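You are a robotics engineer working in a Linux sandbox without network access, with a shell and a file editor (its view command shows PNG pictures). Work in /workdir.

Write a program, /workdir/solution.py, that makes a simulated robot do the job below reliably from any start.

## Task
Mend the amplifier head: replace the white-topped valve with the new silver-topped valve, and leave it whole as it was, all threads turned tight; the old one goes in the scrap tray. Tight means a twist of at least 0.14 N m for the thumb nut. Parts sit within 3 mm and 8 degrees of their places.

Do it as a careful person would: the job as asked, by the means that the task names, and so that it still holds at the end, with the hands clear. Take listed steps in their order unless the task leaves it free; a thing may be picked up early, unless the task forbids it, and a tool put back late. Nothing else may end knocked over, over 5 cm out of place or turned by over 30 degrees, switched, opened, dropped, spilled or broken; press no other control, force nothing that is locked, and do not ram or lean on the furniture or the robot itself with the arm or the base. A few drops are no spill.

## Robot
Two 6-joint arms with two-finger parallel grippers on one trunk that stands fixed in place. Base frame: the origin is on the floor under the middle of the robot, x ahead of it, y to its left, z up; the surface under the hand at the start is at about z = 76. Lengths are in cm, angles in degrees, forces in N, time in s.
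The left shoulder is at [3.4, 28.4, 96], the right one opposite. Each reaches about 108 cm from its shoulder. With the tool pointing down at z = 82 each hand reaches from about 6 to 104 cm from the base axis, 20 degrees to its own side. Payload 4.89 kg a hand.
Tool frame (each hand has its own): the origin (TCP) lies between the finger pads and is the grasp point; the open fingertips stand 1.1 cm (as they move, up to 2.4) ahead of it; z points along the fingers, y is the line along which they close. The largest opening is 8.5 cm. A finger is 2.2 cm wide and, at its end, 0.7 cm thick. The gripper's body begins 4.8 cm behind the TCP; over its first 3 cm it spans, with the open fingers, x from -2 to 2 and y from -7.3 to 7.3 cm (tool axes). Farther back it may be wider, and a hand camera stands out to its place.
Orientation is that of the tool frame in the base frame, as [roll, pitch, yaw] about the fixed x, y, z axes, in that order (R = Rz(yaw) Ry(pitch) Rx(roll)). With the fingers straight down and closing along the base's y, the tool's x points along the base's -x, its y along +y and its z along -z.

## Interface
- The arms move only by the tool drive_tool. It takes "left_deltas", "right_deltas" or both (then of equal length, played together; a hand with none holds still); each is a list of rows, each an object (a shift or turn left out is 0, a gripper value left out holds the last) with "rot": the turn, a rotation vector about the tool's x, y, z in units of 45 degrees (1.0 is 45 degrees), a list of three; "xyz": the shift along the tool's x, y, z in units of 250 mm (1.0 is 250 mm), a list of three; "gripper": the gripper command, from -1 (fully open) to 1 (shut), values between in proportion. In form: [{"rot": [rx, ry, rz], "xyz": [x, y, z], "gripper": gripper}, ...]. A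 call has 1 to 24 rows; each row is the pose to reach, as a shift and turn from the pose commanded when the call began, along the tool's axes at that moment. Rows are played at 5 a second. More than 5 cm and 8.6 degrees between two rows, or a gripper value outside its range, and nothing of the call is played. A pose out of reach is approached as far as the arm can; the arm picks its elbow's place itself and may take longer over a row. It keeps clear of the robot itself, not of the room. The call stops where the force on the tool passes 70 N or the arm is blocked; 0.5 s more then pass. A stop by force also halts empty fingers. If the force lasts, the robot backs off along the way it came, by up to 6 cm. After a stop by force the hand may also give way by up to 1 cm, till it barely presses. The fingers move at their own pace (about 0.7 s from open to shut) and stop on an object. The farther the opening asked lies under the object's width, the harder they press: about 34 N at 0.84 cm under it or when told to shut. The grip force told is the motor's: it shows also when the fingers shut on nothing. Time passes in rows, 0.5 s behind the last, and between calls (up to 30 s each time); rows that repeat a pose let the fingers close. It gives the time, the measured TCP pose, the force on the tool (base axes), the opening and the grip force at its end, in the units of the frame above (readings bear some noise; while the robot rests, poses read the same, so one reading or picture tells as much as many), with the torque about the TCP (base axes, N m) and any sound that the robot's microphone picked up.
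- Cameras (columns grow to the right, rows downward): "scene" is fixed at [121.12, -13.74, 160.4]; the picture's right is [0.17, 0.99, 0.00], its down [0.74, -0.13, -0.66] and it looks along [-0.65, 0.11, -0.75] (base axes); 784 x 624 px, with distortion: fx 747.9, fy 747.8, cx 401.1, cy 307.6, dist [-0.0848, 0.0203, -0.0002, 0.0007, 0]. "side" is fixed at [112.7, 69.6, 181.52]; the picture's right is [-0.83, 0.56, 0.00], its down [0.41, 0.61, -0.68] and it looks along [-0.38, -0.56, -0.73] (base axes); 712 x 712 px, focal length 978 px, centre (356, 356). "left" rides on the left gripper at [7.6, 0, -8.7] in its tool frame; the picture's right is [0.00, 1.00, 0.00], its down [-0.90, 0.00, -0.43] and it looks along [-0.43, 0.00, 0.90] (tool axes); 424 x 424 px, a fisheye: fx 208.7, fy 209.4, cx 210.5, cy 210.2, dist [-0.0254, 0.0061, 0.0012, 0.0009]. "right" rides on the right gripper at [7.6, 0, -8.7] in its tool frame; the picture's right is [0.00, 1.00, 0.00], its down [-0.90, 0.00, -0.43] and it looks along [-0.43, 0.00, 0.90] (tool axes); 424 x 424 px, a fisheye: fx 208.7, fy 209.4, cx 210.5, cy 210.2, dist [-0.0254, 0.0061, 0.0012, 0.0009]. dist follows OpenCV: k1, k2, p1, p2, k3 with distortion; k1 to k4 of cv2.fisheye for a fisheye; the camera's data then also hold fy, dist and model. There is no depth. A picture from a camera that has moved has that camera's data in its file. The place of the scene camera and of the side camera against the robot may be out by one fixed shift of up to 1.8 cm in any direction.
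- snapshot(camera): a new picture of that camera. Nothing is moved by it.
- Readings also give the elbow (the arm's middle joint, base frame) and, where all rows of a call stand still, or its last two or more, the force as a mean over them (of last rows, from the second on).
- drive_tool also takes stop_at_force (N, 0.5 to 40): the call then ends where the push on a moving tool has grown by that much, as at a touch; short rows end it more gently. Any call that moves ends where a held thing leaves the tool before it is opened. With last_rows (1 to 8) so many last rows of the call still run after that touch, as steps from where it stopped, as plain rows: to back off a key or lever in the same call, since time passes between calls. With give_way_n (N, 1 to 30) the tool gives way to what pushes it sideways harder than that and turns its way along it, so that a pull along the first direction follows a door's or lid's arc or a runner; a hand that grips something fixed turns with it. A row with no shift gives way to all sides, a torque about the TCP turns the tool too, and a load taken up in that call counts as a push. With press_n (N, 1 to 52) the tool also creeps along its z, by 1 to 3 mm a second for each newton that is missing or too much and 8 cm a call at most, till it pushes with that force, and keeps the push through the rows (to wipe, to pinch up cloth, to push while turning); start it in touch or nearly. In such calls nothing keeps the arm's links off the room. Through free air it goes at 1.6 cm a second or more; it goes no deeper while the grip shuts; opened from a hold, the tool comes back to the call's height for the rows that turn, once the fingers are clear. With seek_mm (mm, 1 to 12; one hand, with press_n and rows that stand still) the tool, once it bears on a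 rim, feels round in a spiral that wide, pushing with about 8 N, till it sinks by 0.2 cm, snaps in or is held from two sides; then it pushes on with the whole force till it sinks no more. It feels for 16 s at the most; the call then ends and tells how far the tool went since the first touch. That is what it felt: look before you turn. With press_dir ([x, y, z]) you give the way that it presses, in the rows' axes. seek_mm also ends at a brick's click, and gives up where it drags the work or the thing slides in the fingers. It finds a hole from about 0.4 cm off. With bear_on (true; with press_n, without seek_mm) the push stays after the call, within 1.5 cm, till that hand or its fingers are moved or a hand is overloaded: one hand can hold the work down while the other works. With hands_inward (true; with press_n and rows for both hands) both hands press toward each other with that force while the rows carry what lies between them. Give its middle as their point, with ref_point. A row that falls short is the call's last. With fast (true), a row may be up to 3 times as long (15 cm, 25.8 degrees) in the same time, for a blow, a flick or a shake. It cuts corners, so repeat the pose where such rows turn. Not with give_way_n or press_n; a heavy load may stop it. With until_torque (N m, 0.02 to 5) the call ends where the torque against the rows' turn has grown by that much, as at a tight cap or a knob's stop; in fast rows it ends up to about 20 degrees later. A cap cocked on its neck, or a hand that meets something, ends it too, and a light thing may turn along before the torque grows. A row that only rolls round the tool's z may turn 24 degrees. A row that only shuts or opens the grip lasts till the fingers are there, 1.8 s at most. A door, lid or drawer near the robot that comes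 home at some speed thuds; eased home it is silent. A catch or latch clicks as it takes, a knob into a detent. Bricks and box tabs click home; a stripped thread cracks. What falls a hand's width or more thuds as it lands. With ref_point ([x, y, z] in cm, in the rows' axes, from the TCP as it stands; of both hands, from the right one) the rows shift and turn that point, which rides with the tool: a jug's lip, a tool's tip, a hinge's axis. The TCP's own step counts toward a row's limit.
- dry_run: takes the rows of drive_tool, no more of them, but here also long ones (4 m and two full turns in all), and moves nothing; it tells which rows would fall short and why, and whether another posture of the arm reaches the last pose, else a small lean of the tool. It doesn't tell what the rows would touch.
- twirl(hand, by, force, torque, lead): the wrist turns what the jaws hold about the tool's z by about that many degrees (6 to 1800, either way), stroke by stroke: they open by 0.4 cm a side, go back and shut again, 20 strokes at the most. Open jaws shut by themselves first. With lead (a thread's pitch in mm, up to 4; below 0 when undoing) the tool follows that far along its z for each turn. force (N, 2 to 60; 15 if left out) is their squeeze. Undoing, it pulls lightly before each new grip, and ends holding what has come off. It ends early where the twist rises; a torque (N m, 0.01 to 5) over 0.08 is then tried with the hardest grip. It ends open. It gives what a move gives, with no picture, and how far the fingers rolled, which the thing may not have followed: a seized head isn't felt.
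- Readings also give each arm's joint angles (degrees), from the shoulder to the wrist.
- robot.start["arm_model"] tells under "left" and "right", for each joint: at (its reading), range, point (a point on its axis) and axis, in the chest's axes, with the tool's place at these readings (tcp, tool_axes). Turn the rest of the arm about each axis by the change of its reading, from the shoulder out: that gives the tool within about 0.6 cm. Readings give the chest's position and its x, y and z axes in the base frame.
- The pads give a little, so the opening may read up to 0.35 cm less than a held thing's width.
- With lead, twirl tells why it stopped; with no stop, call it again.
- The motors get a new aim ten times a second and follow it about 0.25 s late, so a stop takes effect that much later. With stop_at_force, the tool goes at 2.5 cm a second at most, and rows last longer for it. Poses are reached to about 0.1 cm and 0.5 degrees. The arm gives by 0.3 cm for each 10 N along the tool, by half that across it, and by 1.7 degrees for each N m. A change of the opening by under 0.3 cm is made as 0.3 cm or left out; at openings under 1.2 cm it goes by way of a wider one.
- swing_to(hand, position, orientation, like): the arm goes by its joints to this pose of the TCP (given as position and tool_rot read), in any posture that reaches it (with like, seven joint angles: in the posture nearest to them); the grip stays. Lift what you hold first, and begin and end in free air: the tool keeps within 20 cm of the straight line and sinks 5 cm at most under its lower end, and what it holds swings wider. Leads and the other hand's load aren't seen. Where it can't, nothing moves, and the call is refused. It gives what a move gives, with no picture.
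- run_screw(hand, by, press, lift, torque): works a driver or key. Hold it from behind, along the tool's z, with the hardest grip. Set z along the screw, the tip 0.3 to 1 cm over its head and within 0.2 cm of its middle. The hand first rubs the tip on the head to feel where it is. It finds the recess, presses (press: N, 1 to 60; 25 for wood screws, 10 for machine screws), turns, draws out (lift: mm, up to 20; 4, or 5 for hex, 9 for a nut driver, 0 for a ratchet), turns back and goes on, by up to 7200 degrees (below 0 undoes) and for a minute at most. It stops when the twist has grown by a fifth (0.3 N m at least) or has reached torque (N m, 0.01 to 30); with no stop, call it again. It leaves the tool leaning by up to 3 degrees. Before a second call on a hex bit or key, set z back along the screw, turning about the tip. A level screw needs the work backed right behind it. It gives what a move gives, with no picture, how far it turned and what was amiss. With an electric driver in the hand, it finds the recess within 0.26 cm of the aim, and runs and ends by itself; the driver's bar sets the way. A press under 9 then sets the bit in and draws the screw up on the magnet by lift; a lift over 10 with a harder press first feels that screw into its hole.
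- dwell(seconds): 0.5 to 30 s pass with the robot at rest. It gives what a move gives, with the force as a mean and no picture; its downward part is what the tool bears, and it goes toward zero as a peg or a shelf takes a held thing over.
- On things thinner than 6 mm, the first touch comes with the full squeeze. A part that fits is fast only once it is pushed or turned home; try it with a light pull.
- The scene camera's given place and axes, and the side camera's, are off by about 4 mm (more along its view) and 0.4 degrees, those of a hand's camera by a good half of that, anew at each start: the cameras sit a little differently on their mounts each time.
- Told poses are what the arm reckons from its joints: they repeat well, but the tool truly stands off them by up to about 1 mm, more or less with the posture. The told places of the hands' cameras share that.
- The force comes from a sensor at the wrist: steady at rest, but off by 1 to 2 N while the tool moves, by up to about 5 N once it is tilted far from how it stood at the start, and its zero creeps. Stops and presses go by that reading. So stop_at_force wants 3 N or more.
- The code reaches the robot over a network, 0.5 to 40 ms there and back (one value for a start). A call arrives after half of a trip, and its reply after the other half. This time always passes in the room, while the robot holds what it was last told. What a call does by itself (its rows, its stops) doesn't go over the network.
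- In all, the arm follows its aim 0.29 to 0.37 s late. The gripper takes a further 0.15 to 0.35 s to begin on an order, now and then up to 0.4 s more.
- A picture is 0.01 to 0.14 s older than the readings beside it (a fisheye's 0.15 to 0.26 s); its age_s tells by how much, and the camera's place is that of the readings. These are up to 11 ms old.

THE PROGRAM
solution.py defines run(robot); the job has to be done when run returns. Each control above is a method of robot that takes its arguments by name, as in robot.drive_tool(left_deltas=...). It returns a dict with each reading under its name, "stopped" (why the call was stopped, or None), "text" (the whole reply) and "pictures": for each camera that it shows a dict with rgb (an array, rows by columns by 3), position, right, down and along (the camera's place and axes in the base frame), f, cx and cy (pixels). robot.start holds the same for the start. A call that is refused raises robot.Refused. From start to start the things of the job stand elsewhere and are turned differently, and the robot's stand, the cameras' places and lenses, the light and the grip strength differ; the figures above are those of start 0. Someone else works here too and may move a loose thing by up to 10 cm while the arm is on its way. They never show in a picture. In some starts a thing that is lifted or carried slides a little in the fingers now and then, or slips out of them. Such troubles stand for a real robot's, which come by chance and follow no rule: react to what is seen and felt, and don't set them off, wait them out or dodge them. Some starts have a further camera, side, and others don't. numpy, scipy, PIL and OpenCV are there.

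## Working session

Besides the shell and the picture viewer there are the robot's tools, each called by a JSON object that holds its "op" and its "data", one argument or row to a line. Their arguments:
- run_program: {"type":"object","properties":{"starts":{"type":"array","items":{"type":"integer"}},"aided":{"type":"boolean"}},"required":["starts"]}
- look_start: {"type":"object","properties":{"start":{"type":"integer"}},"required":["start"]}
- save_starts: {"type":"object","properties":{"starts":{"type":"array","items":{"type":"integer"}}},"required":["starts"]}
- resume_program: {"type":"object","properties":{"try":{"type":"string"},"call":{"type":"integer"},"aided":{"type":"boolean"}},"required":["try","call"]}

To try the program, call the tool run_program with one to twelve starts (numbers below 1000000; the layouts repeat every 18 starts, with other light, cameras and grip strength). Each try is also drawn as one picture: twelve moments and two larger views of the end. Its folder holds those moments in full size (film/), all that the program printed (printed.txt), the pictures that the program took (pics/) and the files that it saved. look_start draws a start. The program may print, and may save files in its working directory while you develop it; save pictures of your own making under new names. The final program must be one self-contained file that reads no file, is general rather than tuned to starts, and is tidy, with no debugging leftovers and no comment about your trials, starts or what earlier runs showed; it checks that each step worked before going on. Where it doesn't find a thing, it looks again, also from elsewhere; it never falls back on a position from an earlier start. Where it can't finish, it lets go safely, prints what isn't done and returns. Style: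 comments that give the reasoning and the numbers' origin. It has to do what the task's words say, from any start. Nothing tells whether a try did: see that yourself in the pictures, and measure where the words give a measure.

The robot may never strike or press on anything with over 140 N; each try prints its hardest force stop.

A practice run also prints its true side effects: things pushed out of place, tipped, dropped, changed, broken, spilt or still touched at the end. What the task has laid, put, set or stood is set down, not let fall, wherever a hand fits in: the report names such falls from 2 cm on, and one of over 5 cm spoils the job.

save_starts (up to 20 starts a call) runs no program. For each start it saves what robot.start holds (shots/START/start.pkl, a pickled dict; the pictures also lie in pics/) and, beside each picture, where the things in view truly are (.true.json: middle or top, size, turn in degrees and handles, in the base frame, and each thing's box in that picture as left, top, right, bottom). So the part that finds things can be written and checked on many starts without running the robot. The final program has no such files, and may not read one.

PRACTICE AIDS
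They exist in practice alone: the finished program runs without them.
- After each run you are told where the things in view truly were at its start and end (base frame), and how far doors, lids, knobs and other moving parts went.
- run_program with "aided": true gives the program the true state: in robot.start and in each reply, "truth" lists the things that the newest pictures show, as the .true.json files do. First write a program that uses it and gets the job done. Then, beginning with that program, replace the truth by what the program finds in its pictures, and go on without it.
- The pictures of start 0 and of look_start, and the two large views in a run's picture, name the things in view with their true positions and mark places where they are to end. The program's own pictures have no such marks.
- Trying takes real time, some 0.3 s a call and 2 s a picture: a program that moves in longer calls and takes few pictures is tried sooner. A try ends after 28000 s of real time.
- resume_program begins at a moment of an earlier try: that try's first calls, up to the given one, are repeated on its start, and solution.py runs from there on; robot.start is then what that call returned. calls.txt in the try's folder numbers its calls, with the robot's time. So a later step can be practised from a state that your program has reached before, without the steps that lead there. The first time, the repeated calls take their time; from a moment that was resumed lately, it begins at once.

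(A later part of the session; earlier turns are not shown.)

```bash
cd /workdir; cat src/p3_hand.py; cat src/dbg.py
```

```text
# ---------------------------------------------------------------------------------------- hands

WIDE_OPEN = 8.5
TRAVEL_HEIGHT = STUD_TOP + 5.0        # the fingertips, 2.4 cm under the TCP, clear the highest thing


def fingertip(opening):
    """How far the fingertips stand ahead of the TCP; they swing forward as they close."""
    return float(np.interp(opening, [2.2, 3.2, 6.0, WIDE_OPEN], [2.35, 2.29, 1.84, 1.05]))


def gripper_balls(opening):
    """The gripper as balls in the tool frame: rows of x, y, z and radius."""
    balls = [(7.6, 0, -8.7, 2.5), (4, 0, -9.5, 2.5)]                             # camera and bracket
    balls += [(0, 0, z, 4.5) for z in (-10, -14, -18)]                           # body and flange
    for side in (-1, 1):
        inner = opening / 2
        balls += [(x, side * (inner + 0.35), fingertip(opening) - 0.35 - back, 0.35)
                  for x in (-0.75, 0, 0.75) for back in (0, 0.7, 1.4)]           # fingertips
        balls += [(0, side * (inner + 0.7), fingertip(opening) - 3.3, 1.1),      # fingers and their links
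                  (0, side * (inner + 1.3), fingertip(opening) - 5.0, 1.6),
                  (0, side * 5.3, -6.8, 2.0), (0, side * 2.0, -6.8, 2.0)]
    return np.array(balls, float)


class Hand:
    """One arm with its gripper and camera."""

    # From robot.start['arm_model']: upper arm plus forearm less a little, as a straight elbow
    # follows badly; the wrist's three links; the last joint's range less a little.
    STRETCH, WRIST_ASIDE, WRIST_LINK, WRIST_TO_TCP, ROLL_RANGE = 80.7, 13.4, 10.0, 24.2, 165.0

    def __init__(self, robot, name):
        self.robot, self.name = robot, name
        self.side = 1 if name == 'left' else -1
        self.base = np.add(robot.start['chest position'], robot.start['arm_model'][name]['point'][0])
        self.rest = Pose(np.array([48.0, 45.0 * self.side, TABLE + 34]))        # out of the other's way
        self.mount = np.zeros(6)      # its camera's error
        self.studs = None             # the two nuts' tops, as this arm reckons them
        self.held_width = None
        self.load = None              # points of what it holds, in the tool frame
        self.read(robot.start)
        self.resume()

    # ---- what the arm can do

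    def wrist(self, pose):
        """For a pose: the bearing of the arm, the wrist's two joints, and the last joint's angle."""
        axes = pose.axes
        second = pose.place - self.WRIST_TO_TCP * axes[:, 2]
        aside = np.arcsin(min(1.0, self.WRIST_ASIDE / gap(second, self.base)))
        arm = bearing(second - self.base) + self.side * np.degrees(aside)
        link = np.cross(axes[:, 2], heading(arm + 90))
        link /= np.linalg.norm(link)
        roll = pose.yaw - arm
        roll += wrap(bearing(-link @ axes) - roll)
        return arm, second - self.WRIST_LINK * link, second, roll

    def overreach(self, pose):
        arm, first, _, _ = self.wrist(pose)
        return np.hypot((first - self.base) @ heading(arm), first[2] - self.base[2]) - self.STRETCH

    def reaches(self, pose, spare=0.0):
        _, first, _, roll = self.wrist(pose)
        return (self.overreach(pose) < -spare and abs(roll) < self.ROLL_RANGE - 5 * spare
                and first[2] > TABLE + 10)           # the joint's housing stays off the bench

    def unwound(self, pose):
        """The same pose, with the yaw that lies within the wrist's range."""
        arm = self.wrist(pose)[0]
        return replace(pose, yaw=arm + wrap(pose.yaw - arm))

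    def drawn_in(self, pose):
        """The pose, brought nearer to the shoulder if it is out of reach."""
        while self.overreach(pose) > 0:
            pose = pose.shifted(0.5 * heading(bearing(self.base - pose.place)))
        return pose

    def clearance(self, pose, opening, things, load=np.empty((0, 3))):
        """The least distance to any of the things from gripper, wrist and load (points in the tool frame)."""
        balls = gripper_balls(opening)
        _, first, second, _ = self.wrist(pose)
        centres = np.vstack([first, second, pose.place + np.vstack([balls[:, :3], load]) @ pose.axes.T])
        radii = np.r_[7.0, 7.0, balls[:, 3], np.zeros(len(load))]
        return min(((thing.distance(centres) - radii).min() for thing in things), default=np.inf)

    # ---- readings

    def read(self, reply):
        self.reply = reply
        self.place = np.array(reply[f'{self.name}_position'], float)
        self.axes = Rotation.from_euler('xyz', reply[f'{self.name}_tool_rot'], degrees=True).as_matrix()
        self.force = np.array(reply[f'{self.name}_contact_force'], float)
        self.width = reply[f'{self.name}_width']
        return reply

    def resume(self):
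        """Go on from where the tool is. Rows count from the last aim, which a stop leaves about here."""
        self.aim = self.place, self.axes
        joints = self.reply[f'{self.name}_joint angles']
        wound = self.side * (joints[-1] - joints[0])         # the two arms mirror each other
        yaw = wound + wrap(bearing(self.axes[:, 1]) - 90 - wound)
        lean = np.degrees(np.arctan2(-self.axes[:, 2] @ heading(yaw), -self.axes[2, 2]))
        self.pose = Pose(self.place, yaw, lean)

    def look(self):
        self.play([self.pose] * 2, WIDE_OPEN)        # the picture is up to 0.26 s old: be at rest
        picture = self.robot.snapshot(camera=self.name)['pictures'][self.name]
        return View(picture).mounted(self.mount)

    # ---- moves

    def play(self, poses, opening=None, **options):
        """One call of drive_tool. Returns why it was stopped, or None."""
        place, axes = self.aim
        rows = [{'xyz': ((pose.place - place) @ axes / 25).tolist(),
                 'rot': (Rotation.from_matrix(axes.T @ pose.axes).as_rotvec(degrees=True) / 45).tolist()}
                for pose in poses]
        if opening is not None:
            rows = [dict(row, gripper=1 - 2 * opening / WIDE_OPEN) for row in rows]
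        reply = self.read(self.robot.drive_tool(**{f'{self.name}_deltas': rows}, **options))
        dbg_call(self, poses, opening, options) #dbg
        fell_short = 'out of reach' in reply['text']
        if reply['stopped'] or fell_short or 'press_n' in options or np.linalg.norm(self.place - poses[-1].place) > 0.4:
            self.resume()
        else:
            self.pose, self.aim = poses[-1], (poses[-1].place, poses[-1].axes)
        self.check_hold()
        if fell_short:
            raise Trouble(f'the {self.name} hand does not reach far enough')
        return reply['stopped']

    def check_hold(self):
        if self.held_width is not None and self.width < self.held_width - 0.7:
            self.held_width = None
            dbg_lost(self) #dbg
            raise Lost('it has slipped out of the fingers')

    def line(self, start, goal, step, roll_step=7.0):
        """Evenly spaced poses; a row may go 5 cm and 8.6 degrees."""
        swing = np.hypot((goal.yaw - start.yaw) / roll_step, (goal.lean - start.lean) / 7.0)
        count = int(np.ceil(max(np.linalg.norm(goal.place - start.place) / step, swing, 1)))
        return [start.toward(goal, k / count) for k in range(1, count + 1)]

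    def follow(self, poses, opening=None, **options):
        for k in range(0, len(poses), 24):
            stopped = self.play(poses[k:k + 24], opening, **options)
            if stopped:
                return stopped
        return None

    def move(self, goal, opening=None, step=3.0):
        """A straight move through free air."""
        stopped = self.follow(self.line(self.pose, goal, step), opening)
        if stopped:
            raise Trouble(f'the {self.name} hand was stopped: {stopped}')

    def feel(self, goal, force=4.0, step=0.2):
        """A slow straight move that ends at a touch. Returns whether there was one."""
        return self.follow(self.line(self.pose, goal, step), stop_at_force=force) is not None

    def travel(self, goal, opening=None, height=TRAVEL_HEIGHT):
        """Up to a safe height, across, and down to the goal."""
        step = 3.0 if self.held_width else 4.0
        start, over = (pose.at(max(pose.place[2], height)) for pose in (self.pose, goal))
        if start.place[2] > self.pose.place[2] + 0.3:
            self.move(self.drawn_in(start), step=step)
        across = [self.drawn_in(pose) for pose in self.line(self.pose, over, step)]
        stopped = self.follow(across + self.line(across[-1], goal, step), opening)
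        if stopped:
            raise Trouble(f'the {self.name} hand was stopped: {stopped}')

    def settle(self, goal):
        """Come down the last bit to a goal, making up for the millimetre that the joints lag."""
        self.move(goal.shifted(UP * 0.8))
        self.aim = self.place, self.axes
        self.move(goal)

    def press(self, force, poses=None, **options):
        """Push straight down with a force, standing still or through poses."""
        return self.play(poses or [self.pose] * 4, press_n=force, press_dir=(-UP @ self.aim[1]).tolist(), **options)

    def open(self, opening):
        self.held_width = None
        self.play([self.pose] * 2, opening)

    def grasp(self, thing, width):
        """Shut the fingers on a thing that is about so wide."""
        self.play([self.pose] * 2, 0.0)
        if abs(self.width - width) > 0.5:
            raise Lost(f'the fingers closed to {self.width} cm, not on the thing')
        self.held_width = self.width
        self.load = (np.vstack(thing.parts()) - self.pose.place) @ self.pose.axes
        dbg_held(self, 'grasp') #dbg

    def lowest(self, pose):
        """How low the load reaches at a pose."""
        return pose.place[2] + (self.load @ pose.axes[2]).min()

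    def twirl(self, **options):
        self.held_width = None
        reply = self.read(self.robot.twirl(hand=self.name, **options))
        dbg_call(self, None, None, options) #dbg
        self.resume()
        return reply


import time, traceback, pickle
np.set_printoptions(precision=2, suppress=True, linewidth=250, legacy='1.25')
_D = {'t': 0.0, 'n': 0, 'truth': [], 'log': None}
def _f(x):
    if isinstance(x, (float, np.floating)): return f'{x:.2f}'
    if isinstance(x, (list, tuple)): return '(' + ' '.join(_f(y) for y in x) + ')'
    if isinstance(x, dict): return ' '.join(f'{k}={_f(v)}' for k, v in x.items())
    return str(x)
def dbg(*a, mark='*'):
    if _D['log'] is None: _D['log'] = open('log.txt', 'w')
    _D['log'].write(f"{mark}{_D['n']} [{_D['t']:.0f}] " + ' '.join(_f(x) for x in a) + '\n'); _D['log'].flush()
def dbg_start(robot):
    _D['robot'] = robot; _D['t0'] = time.time()
    for name in ('drive_tool', 'snapshot', 'twirl', 'dwell'):
        def wrapped(_g=getattr(robot, name), _name=name, **kw):
            r = _g(**kw); _D['n'] += 1
            _D['t'] = r.get('time_s', _D['t'])
            if _name == 'snapshot':
                _D['truth'] = r.get('truth', []); dbg('snap', kw['camera'], mark=' ')
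            return r
        setattr(robot, name, wrapped)
def dbg_call(h, poses, opening, options):
    r = h.reply
    extra = {k: v for k, v in r.items() if k not in ('text', 'truth', 'pictures', 'time_s', 'stopped') and not k.startswith(('left_', 'right_', 'chest')) and 'allow a turn' not in k}
    goal = '' if poses is None else f'{len(poses)}x {poses[-1].place} {poses[-1].yaw:.0f} {poses[-1].lean:.0f} err {h.place - poses[-1].place}'
    dbg(h.name[0], goal or h.place, f'o={opening} w={h.width} gf={r[h.name + "_grasp_force"]} f={h.force} m={r[h.name + "_moment"][2]}', {k: v for k, v in options.items() if k != 'press_dir'}, extra, r['stopped'] or '', mark='!' if extra.get('heard') or (r['stopped'] and 'stop_at_force' not in options) or poses is None else ' ')
def dbg_truth(name, thing, hand=None):
    if hand is not None: hand.robot.snapshot(camera=hand.name)
    key = {'new valve': 'silver', 'white': 'white', 'cage': 'valve cage', 'tray': 'scrap tray', 'holder': 'valve holder'}.get(name, 'thumb nut')
    t = [t for t in _D['truth'] if t['name'].startswith(key)]
    if hand is None and t: t = [min(t, key=lambda t: gap(t['centre'], thing.place))]
    dbg('  truth', name, thing.place, thing.yaw, [(np.array(x['centre']), x['yaw'], x['tilt']) for x in t])
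def dbg_fail(): dbg(traceback.format_exc()[-1200:])
def dbg_end(job):
    dbg('END real', time.time() - _D['t0'])
def dbg_held(h, tag):
    if 'truth' not in _D['robot'].start: return
    _D['robot'].snapshot(camera=h.name)
    mid = h.place + h.axes @ h.load.mean(axis=0)
    t = [t for t in _D['truth'] if 'centre' in t and gap(t['centre'], mid) < 12]
    if not t: return dbg('   held', tag, 'none')
    t = min(t, key=lambda t: np.linalg.norm(np.array(t['centre']) - mid))
    dbg('   held', tag, t['name'][:8], (np.array(t['centre']) - h.place) @ h.axes, f"w={h.width} yaw {t['yaw']:.0f} tilt {t['tilt']} hand {h.pose.yaw:.0f} {h.pose.lean:.0f}", mark='+')
def dbg_lost(h):
    dbg('LOST', h.name, h.place, h.width)
    if 'truth' not in _D['robot'].start: return
    _D['robot'].dwell(seconds=2); _D['robot'].snapshot(camera='scene')
    dbg('  all', [(t['name'][:8], np.array(t['centre']), t['yaw'], t['tilt']) for t in _D['truth'] if t['name'].startswith(('silver', 'white', 'valve c', 'thumb'))])
```

```bash
cd /workdir; cat src/p4_job.py
```

```text
# ------------------------------------------------------------------------------------------ job

GOOD_FIT = 0.42           # true outlines score 0.5 to 0.8, chance ones under 0.4
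NUT_GRIP = 2.55           # the TCP over a gripped nut's foot: the fingertips end 0.2 cm above it
VALVE_GRIP = 5.6          # the pads' middle over a standing valve's foot, on the glass
PAD_MIDDLE = 1.65         # ahead of the TCP, with the fingers nearly shut
SLANT = 45.0              # half of the quarter turn that stands a lying valve up
TIGHT = 0.22              # N m; half as much again as the task's 0.14


def attempt(step, *arguments, times=4):
    """Do a step, and begin it anew when a thing slips or is not where it was."""
    for left in reversed(range(times)):
        try:
            return step(*arguments)
        except Lost as trouble:
            dbg('again', step.__name__, trouble) #dbg
            if not left:
                raise


class Job:

    def __init__(self, robot):
        self.hands = self.right, self.left = Hand(robot, 'right'), Hand(robot, 'left')
        self.things = {}          # by name, all that is known to stand on the bench
        self.bench = Patch([65.0, 0.0, TABLE], 60, 0.5)
        self.bare = np.zeros(self.bench.points.shape[:2], bool)
        self.cage_feel = None     # the hand and pose that touched the seated cage, and the height felt
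        self.nut_feel = {}

    # ---- looking

    def use(self, hand):
        """Get the other hand out of this one's way."""
        for other in self.hands:
            if other is not hand and gap(other.pose.place, other.rest.place) > 1:
                other.travel(other.rest, WIDE_OPEN)
        return hand

    def nearer_hand(self, place):
        return min(self.hands, key=lambda hand: gap(hand.base, place))

    def others(self, *names):
        return [thing for name, thing in self.things.items() if name not in names]

    def look_at(self, hand, place, yaw=0.0, height=TRAVEL_HEIGHT):
        """A view from over a place. It also brings the map of the bench up to date."""
        pose = Pose(at_height(place + 1.5 * heading(yaw), height), yaw)
        self.use(hand).travel(hand.drawn_in(hand.unwound(pose)), WIDE_OPEN)
        view = hand.look()
        if 'amp' in self.things:
            self.note_bench(view)
        return view

    def note_bench(self, view):
        tall = [self.things[name] for name in ('amp', 'cage') if name in self.things]
        for name, shape, colour in (('holder', HOLDER, is_pale), ('tray', TRAY, is_yellow)):
            for thing in search(view, shape, colour, view.position, 25, tall, most=2)[:1]:
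                if thing.score > 0.5 and view.sees(np.vstack(thing.parts())).all():
                    self.things[name] = thing
        near = np.linalg.norm((self.bench.points - view.position)[..., :2], axis=-1) < 1.1 * (view.position[2] - TABLE)
        wood = evidence(view, self.bench, is_bench, self.things.values()) * near
        self.bare = np.where(np.abs(wood) > 0.2, wood > 0, self.bare)

    def find(self, name, shapes, colour, around):
        """Find a loose thing on the bench: first around a place, then all round the amp."""
        amp = self.things['amp']
        self.things.pop(name, None)
        tall = [self.things[other] for other in ('amp', 'cage') if other in self.things]
        places = [around] + [amp.place + along * heading(amp.yaw) + across * heading(amp.yaw + 90)
                             for along, across in ((22, 0), (0, 10), (-22, 0), (38, 0), (15, -14), (-15, -14))]
        for place in places:
            view = self.look_at(self.nearer_hand(place), place, height=TABLE + 24)
            fits = [thing for shape in shapes for thing in search(view, shape, colour, place, 22, tall)]
            dbg('find', name, [(f.place, f.yaw, f.score) for f in fits if f.score > 0.3]) #dbg
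            for guess in fits:
                if guess.score > 0.53 and (thing := self.confirm(guess, colour, tall)):
                    self.things[name] = thing
                    dbg_truth(name, thing) #dbg
                    return thing
        raise Trouble(f'the {name} is not to be found')

    def confirm(self, guess, colour, hidden):
        """Look from two sides: only the right shape at the right height fits both views in one place."""
        hand = self.nearer_hand(guess.place)
        fits = []
        for yaw in (0, -80 * hand.side):
            view = self.look_at(hand, guess.place, yaw)
            thing = fit(view, guess, colour, 2.0, hidden)
            fits.append(top_end_first(view, thing) if thing.shape is LYING_VALVE else thing)
        first, second = fits
        twist = wrap(second.yaw - first.yaw, guess.shape.period or 360)
        dbg('confirm', [(f.place, f.yaw, f.score) for f in fits]) #dbg
        if min(first.score, second.score) < GOOD_FIT or gap(first.place, second.place) > 0.9 or abs(twist) > 15:
            return None
        return Thing(guess.shape, (first.place + second.place) / 2, first.yaw + twist / 2, second.score)

    def survey(self):
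        """Find the amp by its red deck and its nuts, and learn each camera's error."""
        for hand, place in ((self.right, (70, -8)), (self.left, (70, 20)), (self.right, (55, -30))):
            deck = find_deck(self.look_at(hand, at_height(place, TABLE), height=TABLE + 32))
            if deck is not None:
                break
        else:
            raise Trouble('the amplifier is not to be found')
        for hand in self.hands:
            self.calibrate(hand, deck)
            first, second = hand.studs
            middle, yaw = (first + second) / 2, bearing(second - first)
            self.things['amp'] = Thing(AMP, at_height(middle, TABLE), yaw)
            self.things['cage'] = Thing(CAGE, at_height(middle, DECK_TOP), yaw)
            for aside in (8, 24):
                self.look_at(hand, middle + [-4.0, aside * hand.side, 0.0], height=TABLE + 26)

    def calibrate(self, hand, deck):
        for yaw, height in ((0, 8), (-70, 6), (70, 6), (0, 12)):
            view = self.look_at(hand, deck + [0.0, 4.0 * hand.side, 0.0], yaw, NUT_TOP + height)
            nuts = find_nut_pair(view, deck)
            if nuts:
                break
        else:
            raise Trouble('the thumb nuts are not to be found')
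        # From just over its own nut, where the hand will work: the arm's error changes with its posture.
        over = Pose(nuts[self.hands.index(hand)] + UP * 3.4)
        pictures = [view.picture]
        for turned in (-135, -45, 45, 135):
            pose = hand.drawn_in(replace(over, yaw=hand.wrist(over)[0] + turned))
            hand.travel(pose, WIDE_OPEN, height=over.place[2])
            pictures.append(hand.look().picture)
        hand.mount, hand.studs, misses = solve_mount(pictures, nuts)
        dbg('mount', hand.name, hand.mount, hand.studs, misses) #dbg
        if np.median(misses) > 0.08:
            raise Trouble('the views of the nuts disagree')

    # ---- taking, carrying and setting down

    def free_spot(self, shape, yaw, near, margin, plan, leave_out):
        """The first answer of plan(spot) over the spots of bare bench with room for a shape, nearest first."""
        taken = self.bench.cover([part for thing in self.others(leave_out) for part in thing.parts()]) > 0
        bare = self.bare.copy()
        if leave_out in self.things:                 # the bench under the thing itself counts as bare
            own = self.bench.cover(self.things[leave_out].parts()) > 0
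            bare |= ndimage.binary_dilation(own, iterations=4)
        room = ndimage.distance_transform_edt(ndimage.binary_closing(bare) & ~taken) * self.bench.cell
        size = np.ptp(shape.points, axis=0)
        foot = Patch(np.zeros(3), size[0], self.bench.cell).cover(Thing(shape, np.zeros(3), yaw).parts()) > 0.3
        spots = self.bench.points[::2, ::2][ndimage.minimum_filter(room, footprint=foot)[::2, ::2] >= margin]
        for spot in spots[np.argsort(np.linalg.norm((spots - near)[:, :2], axis=1))][:400]:
            if (answer := plan(spot)) is not None:
                return answer
        return None

    def fits(self, hand, pose, opening, name, spare=0.3):
        """Whether a hand can come to a pose along its fingers, clear of all but the named thing."""
        others = self.others(name)
        return (hand.reaches(pose, spare) and hand.reaches(pose.back(6), spare)
                and min(hand.clearance(pose.back(d), opening, others) for d in (0, 2, 4, 6)) > spare)

    def take(self, hand, name, pose, opening, width, refit):
        """Grip a loose thing at pose. It may have been moved, so look once more from just short of it."""
        thing = self.things[name]
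        hover = pose.back(6)
        while hand.clearance(hover, WIDE_OPEN, self.others(name)) < 0.5:
            hover = hover.back(1)
        self.use(hand).travel(hover, WIDE_OPEN)
        seen = refit(hand.look(), thing)
        dbg('take', name, thing.place, thing.yaw, '->', seen.place, seen.yaw, seen.score); dbg_truth(name, seen) #dbg
        if seen.score < GOOD_FIT - 0.05 or gap(seen.place, thing.place) > 1.0:
            raise Lost(f'the {name} is no longer where it was')
        twist = wrap(seen.yaw - thing.yaw, 180) if thing.shape.period else 0.0
        pose = Pose(seen.place + turn('z', twist) @ (pose.place - thing.place), pose.yaw + twist, pose.lean)
        self.close_on(hand, seen, pose, opening, width)
        del self.things[name]

    def close_on(self, hand, thing, pose, opening, width):
        hand.move(pose.back(5), opening)
        hand.open(opening)
        hand.aim = hand.place, hand.axes             # makes up for what the joints lag
        try:
            if hand.feel(pose, force=6.0, step=0.4):
                raise Lost('the fingers met something on their way down')
            hand.grasp(thing, width)
        except Lost:
            hand.open(opening)
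            hand.move(hand.pose.back(5))
            raise

    def carry(self, hand, goal):
        """Take the load to a pose, no higher than needed: what slips then falls least."""
        things = list(self.things.values())
        dbg_held(hand, 'before carry') #dbg
        height = max(hand.pose.place[2], goal.place[2])
        while height < TABLE + 30:
            way = [hand.drawn_in(pose) for pose in hand.line(hand.pose.at(height), goal.at(height), 1.5)]
            if all(hand.lowest(pose) > TABLE + 1.5 and hand.clearance(pose, hand.width, things, hand.load) > 0.9
                   for pose in way):
                break
            height += 0.5
        hand.travel(goal, height=height)
        dbg_held(hand, 'after carry') #dbg

    def set_down(self, hand, pose, opening, floor=TABLE):
        """Set the load down by touch under a pose, let go and draw back."""
        pose = pose.shifted(UP * (floor - hand.lowest(pose)))
        self.carry(hand, pose.shifted(UP * 2.5))
        if not hand.feel(pose.shifted(-UP * 0.8), force=3.5):
            raise Trouble('there is nothing to set it on')
        dbg('set down at', hand.place - pose.place) #dbg
        hand.open(opening)
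        hand.move(hand.pose.back(2), step=0.5)
        hand.move(hand.pose.back(4))

    def park(self, hand, name, shape, yaw, near, opening):
        """Put an upright load down on the free spot nearest to a place."""
        foot = hand.pose.place + hand.pose.axes @ hand.load.mean(axis=0)
        foot[2] = hand.lowest(hand.pose)

        def plan(spot):
            pose = hand.pose.shifted(spot - foot)
            pose = hand.unwound(replace(pose, yaw=0.0)) if not shape.period and not pose.lean else pose
            return (spot, pose) if self.fits(hand, pose, opening, name, 0.8) else None

        found = self.free_spot(shape, yaw, near, 2.5, plan, name) or self.free_spot(shape, yaw, near, 1.0, plan, name)
        if found is None:
            raise Trouble(f'there is no room for the {name}')
        self.set_down(hand, found[1], opening)
        self.things[name] = Thing(shape, found[0], yaw)

    def stance(self, points, yaw, hands):
        """A hand, yaw and lean for a grip from above that reach all points. Leaning adds to the reach."""
        for lean in (0, 8, 16, 24):
            options = [(hand, [hand.unwound(Pose(point, either, lean)) for point in points])
                       for hand in hands for either in (yaw, yaw + 180)]
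            for hand, poses in sorted(options, key=lambda o: (hands.index(o[0]), abs(o[0].wrist(o[1][0])[3]))):
                if all(hand.reaches(pose) for pose in poses):
                    return hand, poses[0].yaw, lean
        raise Trouble('neither hand reaches there')

    def feel_height(self, hand, pose, opening):
        """Rest the fingertips on what is under them near a pose; returns the TCP's height then."""
        self.use(hand).travel(pose.shifted(UP * 1.5), opening, height=min(TRAVEL_HEIGHT, pose.place[2] + 3.5))
        hand.open(opening)
        if not hand.feel(pose.shifted(-UP * 1.0), step=0.15):
            return -np.inf
        hand.press(4)
        return hand.place[2]

    def in_front(self, across, along):
        """A place on the robot's side of the amp."""
        amp = self.things['amp']
        return amp.place + across * heading(amp.yaw + 90) + along * heading(amp.yaw)

    # ---- the new valve, from lying to standing

    def find_new_valve(self):
        around = self.things['new valve'].place if 'new valve' in self.things else self.in_front(0, 24)
        return self.find('new valve', (LYING_VALVE, STANDING_VALVE), is_grey, around)

    def refit_grey(self, view, thing):
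        return fit(view, thing, is_grey, 1.5, [self.things['amp']])

    def slanted_grip(self, hand, valve, spare):
        """The pose that takes a lying valve by its glass from its top end, or None if it can't be had."""
        grip = valve.place + UP * LYING_AXIS_HEIGHT + 1.2 * heading(valve.yaw)
        pose = hand.unwound(Pose(grip, valve.yaw, SLANT).back(PAD_MIDDLE))
        return pose if self.fits(hand, pose, 4.6, 'new valve', spare) and hand.reaches(pose.at(TRAVEL_HEIGHT)) else None

    def stand_new_valve(self):
        """Get the new valve onto its pins, where a hand can take it by its top."""
        for _ in range(10):
            valve = self.find_new_valve()
            if valve.shape is STANDING_VALVE:
                return valve
            hand = self.nearer_hand(valve.place)
            try:
                if pose := self.slanted_grip(hand, valve, 0.5):
                    self.stand_up(hand, valve, pose)
                elif not self.lay_handily(hand, valve):
                    self.make_room(hand, valve)
            except Lost as trouble:
                dbg('again stand', trouble) #dbg
                self.things.setdefault('new valve', valve)
        raise Trouble('the new valve does not stand up')

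    def stand_up(self, hand, valve, grip):
        lean = SLANT - 90 - VALVE_DIP
        foot = (valve.place + UP * (LYING_AXIS_HEIGHT + 0.14) - VALVE_LENGTH / 2 * heading(valve.yaw) - grip.place) @ grip.axes
< truncated lines 290-296 >
...and self.fits(hand, Pose(spot + UP * 8, arm), WIDE_OPEN, 'new valve', 1.0)):
                    return spot, pose
            return None

        found = self.free_spot(STANDING_VALVE, 0, valve.place, 3.5, plan, 'new valve')
        if found is None:
            raise Trouble('there is no room to stand the new valve')
        self.take(hand, 'new valve', grip, 4.6, 2 * GLASS_RADIUS, self.refit_grey)
        self.set_down(hand, found[1], 4.6)
        self.things['new valve'] = Thing(STANDING_VALVE, found[0])

    def lay_handily(self, hand, valve):
        """Take the lying valve from above and lay it where and how the slanted grip can be had."""
        height = UP * (NUT_GRIP + 0.15)
        grips = [(along, hand.unwound(Pose(valve.place + height + along * heading(valve.yaw), valve.yaw + flip)))
                 for along in (0.3, 1.3, -1.9, 2.2) for flip in (0, 180)]
        grips = [(along, pose) for along, pose in grips if self.fits(hand, pose, 4.2, 'new valve', 0.15)]
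        if not grips:
            return False
        options = []
        for yaw in np.arange(0, 360, 22.5):
            def plan(spot):
                laid = Thing(LYING_VALVE, spot, yaw)
                if self.slanted_grip(hand, laid, 2.0):
                    for along, grip in grips:
                        pose = hand.unwound(Pose(spot + height + along * heading(yaw), grip.yaw + yaw - valve.yaw))
                        if self.fits(hand, pose, 4.6, 'new valve', 1.0):
                            return gap(spot, valve.place) + abs(pose.yaw - grip.yaw) / 30, laid, along, grip, pose
                return None
            options.append(self.free_spot(LYING_VALVE, yaw, valve.place, 3.0, plan, 'new valve'))
        options = [option for option in options if option]
        if not options:
            raise Trouble('there is no room to turn the new valve')
        _, laid, along, grip, pose = min(options, key=lambda option: option[0])
        self.take(hand, 'new valve', grip, 4.2, GLASS_RADIUS + BASE_RADIUS, self.refit_grey)
        self.set_down(hand, pose, 4.6)
        self.things['new valve'] = laid
        return True

    def make_room(self, hand, valve):
        """No finger fits between the valve and the holder: slide the holder a little away."""
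        holder = self.things.get('holder')
        if holder is None or holder.distance(np.vstack(valve.parts())).min() > 2.0:
            raise Trouble('the new valve lies where the fingers do not fit')
        aside = heading(valve.yaw + 90)
        shift = 2.0 * aside * np.sign((holder.place - valve.place) @ aside)
        grips = [hand.unwound(Pose(holder.place + UP * 2.0, holder.yaw + turned)) for turned in (0, 90, 180, 270)]
        grips = [pose for pose in grips if self.fits(hand, pose, WIDE_OPEN, 'holder', 0.15)
                 and self.fits(hand, pose.shifted(shift), WIDE_OPEN, 'holder', 0.15)]
        if not grips:
            raise Trouble('the new valve lies where the fingers do not fit')
        grip = max(grips, key=lambda pose: hand.clearance(pose, WIDE_OPEN, self.others('holder')))
        self.take(hand, 'holder', grip, WIDE_OPEN, 7.0, lambda view, thing: replace(
            seen := fit(view, thing, is_pale, 1.5), yaw=thing.yaw + wrap(seen.yaw - thing.yaw, 90)))
        hand.feel(hand.pose.shifted(shift), force=8.0)
        hand.open(WIDE_OPEN)
        hand.move(hand.pose.back(5))
        self.things['holder'] = replace(holder, place=holder.place + shift)

    # ---- the nuts

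    def spin(self, hand, stud, strokes, way):
        """Run a loose nut along its thread in long light strokes; way is 1 to undo and -1 to do up.

        The light grip slips before it could strain the thread. It ends early where the nut resists.
        """
        arm = hand.wrist(hand.pose)[0]
        for _ in range(strokes):
            start = Pose(at_height(stud, hand.pose.place[2]), arm - 150 * way)
            hand.open(3.2)
            hand.move(replace(start, yaw=hand.pose.yaw))
            hand.follow(hand.line(hand.pose, start, 1.0, roll_step=22))
            hand.play([start] * 2, 2 * NUT_RADIUS - 0.3)
            end = replace(start, yaw=arm + 150 * way).shifted(UP * way * THREAD_PITCH_MM / 10 * 300 / 360)
            stopped = hand.follow(hand.line(start, end, 1.0, roll_step=22), until_torque=0.08)
            if stopped and 'left the tool' not in stopped:
                break

    def nut_off(self, i):
        hand = self.use(self.hands[i])
        stud = at_height(hand.studs[i], CAGE_TOP)
        grip = hand.unwound(Pose(stud + UP * NUT_GRIP))
        self.nut_feel[i] = self.feel_height(hand, grip.at(NUT_TOP + fingertip(1.3)), 1.3)
        dbg('nut felt', self.nut_feel[i]) #dbg
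        hand.move(hand.pose.shifted(UP * 1.0))
        hand.open(3.6)
        hand.settle(grip)
        hand.twirl(by=-120, lead=-THREAD_PITCH_MM, force=15)
        self.spin(hand, stud, 6, 1)
        for _ in range(4):
            if 'come off' in (hand.twirl(by=-900, lead=-THREAD_PITCH_MM, force=15)['stopped'] or ''):
                break
        else:
            raise Trouble('a thumb nut does not come off')
        hand.grasp(Thing(NUT, hand.place - UP * NUT_GRIP), 2 * NUT_RADIUS)
        hand.move(Pose(stud + UP * (STUD_TOP + 1.2 - CAGE_TOP + NUT_GRIP), hand.pose.yaw), step=0.5)
        self.park(hand, f'nut {i}', NUT, 0, self.in_front(11.5, 11.5 * hand.side), 3.6)

    def refit_nut(self, view, nut):
        nut = fit(view, nut, is_brass, 1.2)
        top, step = fit_disc(view, nut.place + UP * NUT_HEIGHT, NUT_RADIUS, 0.5)
        dbg('nut disc', nut.score, top - nut.place, step) #dbg
        return replace(nut, place=top - UP * NUT_HEIGHT)

    def nut_on(self, i):
        hand, name = self.use(self.hands[i]), f'nut {i}'
        nut = self.things[name]
        self.take(hand, name, hand.unwound(Pose(nut.place + UP * NUT_GRIP)), 3.6, 2 * NUT_RADIUS, self.refit_nut)
        stud = hand.studs[i]
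        on_top = Pose(at_height(stud, STUD_TOP + NUT_GRIP), hand.pose.yaw)
        self.carry(hand, on_top.shifted(UP * 2.0))
        hand.settle(on_top.shifted(UP * 1.0))
        hand.feel(on_top.shifted(-UP * 1.2), step=0.15)
        dbg('nut touch', hand.place - on_top.place) #dbg
        if hand.place[2] > on_top.place[2] - 0.35:
            hand.press(6, seek_mm=4)
            dbg('nut seek', hand.place - on_top.place) #dbg
        hand.open(3.4)
        hand.move(hand.pose.shifted(at_height(stud - hand.pose.place, 0.0)))
        hand.twirl(by=280, lead=THREAD_PITCH_MM, force=15, torque=TIGHT)
        self.spin(hand, stud, 5, -1)
        for _ in range(4):
            if 'torque' in (hand.twirl(by=900, lead=THREAD_PITCH_MM, force=15, torque=TIGHT)['stopped'] or ''):
                break
        else:
            raise Trouble('a thumb nut does not tighten')
        hand.open(3.6)
        hand.move(hand.pose.shifted(UP * 2.5))
        felt = self.feel_height(hand, hand.unwound(Pose(at_height(stud, NUT_TOP + fingertip(1.3)))), 1.3)
        dbg('nut felt', felt, self.nut_feel[i]) #dbg
        hand.move(hand.pose.shifted(UP * 2.0))

    # ---- the cage

    def cage_seat(self, hand):
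        return Thing(CAGE, at_height(hand.studs.mean(axis=0), DECK_TOP), bearing(hand.studs[1] - hand.studs[0]))

    def cage_stance(self):
        amp = self.things['amp']
        lifted = at_height(amp.place, STUD_TOP + CAGE_HEIGHT + 0.8)
        return self.stance([lifted], amp.yaw, sorted(self.hands, key=lambda hand: gap(hand.base, lifted)))

    def cage_grip(self, cage, yaw, lean):
        return Pose(cage.place + UP * (CAGE_HEIGHT - 1.7), yaw + wrap(cage.yaw - yaw, 180), lean).back(1.2)

    def feel_cage(self):
        """The height of the cage's top by each stud, as that stud's hand feels it."""
        heights = []
        for i, hand in enumerate(self.hands):
            pose = hand.unwound(Pose(at_height(hand.studs[i], CAGE_TOP + fingertip(3.0)), self.things['amp'].yaw))
            heights.append(self.feel_height(hand, pose, 3.0))
            hand.move(hand.pose.shifted(UP * 2.0))
        dbg('cage felt', heights) #dbg
        return np.array(heights)

    def cage_off(self):
        hand, yaw, lean = self.cage_stance()
        self.cage_feel = self.feel_cage()
        cage = self.cage_seat(hand)
        grip = self.cage_grip(cage, yaw, lean)
        self.use(hand).travel(grip.back(5), WIDE_OPEN)
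        self.close_on(hand, cage, grip, 7.5, CAGE_WIDTH)
        del self.things['cage']
        hand.move(hand.pose.shifted(UP * 2.0), step=0.4)
        self.park(hand, 'cage', CAGE, cage.yaw, self.in_front(13.2, 0), 7.5)

    def refit_cage(self, view, cage):
        seen = fit(view, cage, is_grey, 1.5, [self.things['amp']])
        ends = [seen.place + UP * CAGE_HEIGHT + end * STUD_OFFSET * heading(seen.yaw) for end in (-1, 1)]
        guess = min(ends, key=lambda end: gap(end, view.position))
        hole, step = fit_disc(view, guess, 0.42, 0.8)
        dbg('cage hole', seen.score, hole - guess, step) #dbg
        return replace(seen, place=seen.place + hole - guess)

    def cage_on(self):
        hand, yaw, lean = self.cage_stance()
        self.take(hand, 'cage', self.cage_grip(self.things['cage'], yaw, lean), 7.5, CAGE_WIDTH, self.refit_cage)
        cage = self.cage_seat(hand)
        seat = self.cage_grip(cage, yaw, lean)
        self.carry(hand, seat.shifted(UP * (STUD_TOP + 1.0 - DECK_TOP)))
        if hand.feel(seat.shifted(UP * 3.0), step=0.5):
            raise Trouble('the cage does not go over the valves')
        hand.settle(seat.shifted(UP * 2.0))
        hand.feel(seat.shifted(-UP * 0.8), step=0.15)
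        dbg('cage touch', hand.place - seat.place) #dbg
        if hand.place[2] > seat.place[2] + 0.7:
            hand.press(10, seek_mm=5)
            dbg('cage seek', hand.place - seat.place) #dbg
        hand.open(7.5)
        hand.move(hand.pose.back(5))
        self.things['cage'] = cage
        dbg_truth('cage', cage, hand) #dbg
        for _ in range(3):
            if all([self.seat_cage_end(i) for i in (0, 1)]):
                return
        raise Trouble('the cage does not sit down')

    def seat_cage_end(self, i):
        """Whether the cage is down at this stud. If it rides on the stud's shoulder, rub it about."""
        hand = self.hands[i]
        pose = hand.unwound(Pose(at_height(hand.studs[i], CAGE_TOP + fingertip(3.0)), self.things['amp'].yaw))
        high = self.feel_height(hand, pose, 3.0) - self.cage_feel[i]
        dbg('cage end', i, high) #dbg
        if high > 0.1:
            star = [hand.pose.shifted(0.3 * heading(155 * k)) for k in range(7) for _ in range(3)]
            hand.press(5, star + [hand.pose] * 3)
            dbg('rubbed', hand.place[2] - self.cage_feel[i]) #dbg
        hand.move(hand.pose.shifted(UP * 2.0))
        return high <= 0.1

    # ---- the swap

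    def socket(self, hand, end):
        """Where a seated valve's foot is; end is -1 or 1."""
        seat = self.cage_seat(hand)
        return at_height(seat.place + end * SOCKET_OFFSET * heading(seat.yaw), VALVE_TOP - VALVE_LENGTH)

    def find_white_top(self):
        hand = self.nearer_hand(self.things['amp'].place)
        for yaw in (0, 30, -30):
            view = self.look_at(hand, self.things['amp'].place, yaw)
            white = {end: whiteness(view, self.socket(hand, end) + UP * VALVE_LENGTH) for end in (-1, 1)}
            dbg('white', white) #dbg
            if max(white.values()) > 2 * min(white.values()):
                return max(white, key=white.get)
        raise Trouble('neither valve shows a white top')

    def old_valve_out(self, end):
        amp = self.things['amp']
        tray = self.find('tray', (TRAY,), is_yellow, self.things['tray'].place if 'tray' in self.things else amp.place)
        hand = self.nearer_hand(tray.place)
        valve = Thing(STANDING_VALVE, self.socket(hand, end))
        _, yaw, lean = self.stance([valve.place + UP * (VALVE_GRIP + PAD_MIDDLE + 8)], amp.yaw, [hand])
        grip = Pose(valve.place + UP * VALVE_GRIP, yaw, lean).back(PAD_MIDDLE)
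        foot = (valve.place - grip.place) @ grip.axes
        options = []
        for way in np.arange(0, 360, 15):
            pose = hand.unwound(Pose(at_height(tray.place, TABLE + 1.3) - 3.8 * heading(way), way, 60))
            pose = hand.unwound(pose.shifted(-pose.axes @ foot))
            if self.fits(hand, pose, 4.4, 'tray', 1.0) and hand.reaches(pose.at(TRAVEL_HEIGHT)):
                options.append(pose)
        if not options:
            raise Trouble('the scrap tray cannot be reached')
        self.use(hand).travel(grip.back(5), 4.6)
        self.close_on(hand, valve, grip, 4.6, 2 * GLASS_RADIUS)
        hand.move(hand.pose.shifted(UP * 2.0), step=0.4)
        self.set_down(hand, min(options, key=lambda pose: abs(pose.yaw - yaw)), 4.4, TABLE + 0.4)
        dbg_truth('white', tray, hand) #dbg

    def new_valve_in(self, end):
        amp = self.things['amp']
        valve = self.stand_new_valve()
        over = self.socket(self.left, end) + UP * (VALVE_GRIP + PAD_MIDDLE + 8)
        hand, yaw, lean = self.stance([over, valve.place + UP * 14], amp.yaw, [self.nearer_hand(valve.place)])
        grips = [Pose(valve.place + UP * VALVE_GRIP, yaw + turned, lean).back(PAD_MIDDLE) for turned in (0, 45, -45, 90, -90)]
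        grips = [pose for pose in grips if self.fits(hand, pose, 4.6, 'new valve')]
        if not grips:
            raise Trouble('the new valve stands where the fingers do not fit')
        self.take(hand, 'new valve', grips[0], 4.6, 2 * GLASS_RADIUS, self.refit_grey)
        seat = Pose(self.socket(hand, end) + UP * VALVE_GRIP, yaw, lean).back(PAD_MIDDLE)
        self.carry(hand, seat.shifted(UP * 4.0))
        hand.settle(seat.shifted(UP * 2.5))
        hand.feel(seat.shifted(-UP * 0.8), step=0.15)
        dbg('valve touch', hand.place - seat.place) #dbg
        if hand.place[2] > seat.place[2] + 0.5:
            hand.press(10, seek_mm=5)
            dbg('valve seek', hand.place - seat.place) #dbg
        hand.press(29, [hand.pose] * 10)
        dbg('valve pushed', hand.place - seat.place, hand.reply.get('heard')) #dbg
        hand.move(hand.pose.shifted(UP * 0.05))
        hand.open(4.4)
        hand.move(hand.pose.back(5))
        dbg_truth('new valve', valve, hand) #dbg

    # ---- all of it

    def work(self):
        self.survey()
        self.stand_new_valve()
        for i in (1, 0):
            self.nut_off(i)
        self.cage_off()
        end = self.find_white_top()
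        self.old_valve_out(end)
        attempt(self.new_valve_in, end)
        self.cage_on()
        for i in (1, 0):
            self.nut_on(i)
        self.use(None)


def run(robot):
    dbg_start(robot) #dbg
    job = Job(robot)
    try:
        job.work()
    except (Trouble, robot.Refused) as trouble:
        dbg_fail() #dbg
        print(f'Not done: {trouble}.')
    except Exception: dbg_fail() #dbg
    dbg_end(job) #dbg
```

```bash
cd /workdir; sed -n 285,302p src/p4_job.py; cat dev/vt.py dev/pre.py dev/sub.py dev/mont.py; ls runs | tr '\n' ' '
```

```text
        raise Trouble('the new valve does not stand up')

    def stand_up(self, hand, valve, grip):
        lean = SLANT - 90 - VALVE_DIP
        foot = (valve.place + UP * (LYING_AXIS_HEIGHT + 0.14) - VALVE_LENGTH / 2 * heading(valve.yaw) - grip.place) @ grip.axes

        def plan(spot):
            arm = hand.wrist(Pose(spot))[0]
            for yaw in sorted(arm + np.arange(-120, 121, 30), key=lambda yaw: abs(yaw - grip.yaw)):
                pose = Pose(spot - Pose(spot, yaw, lean).axes @ foot, yaw, lean)
                if (self.fits(hand, pose, 4.6, 'new valve', 1.0) and hand.reaches(pose.at(TRAVEL_HEIGHT))
                        and self.fits(hand, Pose(spot + UP * 8, arm), WIDE_OPEN, 'new valve', 1.0)):
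                    return spot, pose
            return None

        found = self.free_spot(STANDING_VALVE, 0, valve.place, 3.5, plan, 'new valve')
        if found is None:
            raise Trouble('there is no room to stand the new valve')
import sys,pickle,glob,json
exec(open('/workdir/src/p1_head.py').read()); exec(open('/workdir/src/p2_vision.py').read())
np.set_printoptions(precision=2,suppress=True,linewidth=200)
def load(s): return pickle.load(open(f'/workdir/runs/012_start{s}/views.pkl','rb'))
def sheet(ims, cols, out):
    ims=[np.clip(i,0,255).astype(np.uint8) for i in ims]
    h=max(i.shape[0] for i in ims); w=max(i.shape[1] for i in ims); rows=(len(ims)+cols-1)//cols
    M=np.zeros((rows*(h+2),cols*(w+2),3),np.uint8)
    for k,i in enumerate(ims):
        if i.ndim==2: i=np.dstack([i]*3)
        M[k//cols*(h+2):k//cols*(h+2)+i.shape[0],k%cols*(w+2):k%cols*(w+2)+i.shape[1]]=i
    cv2.imwrite(out,M[...,::-1])
def truths(D):
    T={}
    for v in D:
        for t in v['truth']:
            n=t['name']
            if n=='silver-topped valve' and t['tilt']>45: n='new'
            T.setdefault(n,t)
    return T
def png(path):
    p=json.load(open(path.replace('.png','.json'))); p['rgb']=cv2.imread(path)[...,::-1].copy(); return p
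import re
def run_pics(run):
    """call number -> picture path"""
    log=open(f'/workdir/runs/{run}/log.txt').read().split('\n')
    pics=[p for p in sorted(glob.glob(f'/workdir/runs/{run}/pics/*_*.png'), key=lambda p:int(p.split('/')[-1].split('_')[0])) if '/000_' not in p]
    snaps=[int(l[1:].split()[0]) for l in log if ' snap ' in l and l.startswith(' ')]
    assert len(snaps)==len(pics),(len(snaps),len(pics))
    return dict(zip(snaps,pics)),log
def mounts(log):
    M={}
    for l in log:
        m=re.match(r'\*\d+ \S+ mount (\w+) \[([^\]]*)\]',l)
        if m: M[m.group(1)]=np.array([float(x) for x in m.group(2).split()])
    return M
def mview(path,M): return View(png(path)).mounted(M['left' if 'left' in path else 'right'])

def boot(robot):
    dbg_start(robot)
    if 'arm_model' not in robot.start: robot.start['arm_model']=pickle.load(open('/workdir/shots/0/start.pkl','rb'))['arm_model']
    robot.start.setdefault('chest position',[0,0,96]); robot.start.setdefault('truth',[])
    return Job(robot)
def show(robot, tag, names=('thumb',), cam='scene'):
    robot.snapshot(camera=cam)
    print(tag,[(t['name'][:7],np.array(t['centre']),t['yaw'],t['tilt']) for t in _D['truth'] if t['name'].startswith(names)])
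def sub(p, *pairs):
    s=open(p).read()
    for a,b in pairs:
        assert s.count(a)==1,(s.count(a),a)
        s=s.replace(a,b)
    open(p,'w').write(s)
import sys,cv2,numpy as np
# mont.py out cols scale files...
out=sys.argv[1]; cols=int(sys.argv[2]); sc=float(sys.argv[3]); fs=sys.argv[4:]
ims=[]
for f in fs:
    im=cv2.imread(f); im=cv2.resize(im,None,fx=sc,fy=sc,interpolation=cv2.INTER_AREA if sc<1 else cv2.INTER_CUBIC)
    cv2.putText(im,f[-32:],(3,12),cv2.FONT_HERSHEY_SIMPLEX,0.4,(0,255,0),1); ims.append(im)
h=max(i.shape[0] for i in ims); w=max(i.shape[1] for i in ims)
rows=(len(ims)+cols-1)//cols
M=np.zeros((rows*h,cols*w,3),np.uint8)
for k,i in enumerate(ims):
    M[k//cols*h:k//cols*h+i.shape[0],k%cols*w:k%cols*w+i.shape[1]]=i
cv2.imwrite(out,M)
002_start0 003_start0 004_start0 005_start0 006_start0 007_start0 008_start0 009_start0 010_start0 011_start0 012_start0 012_start1 012_start10 012_start11 012_start2 012_start3 012_start4 012_start5 012_start6 012_start7 012_start8 012_start9 013_start0 013_start1 013_start3 013_start4 014_start0 014_start1 014_start3 014_start4 015_start10 015_start11 015_start12 015_start13 015_start14 015_start2 015_start3 015_start5 015_start6 015_start7 015_start8 015_start9 016_start7 017_start7 018_start7 019_start7 020_start7 021_start5 022_start0 023_start7 024_start5 
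```

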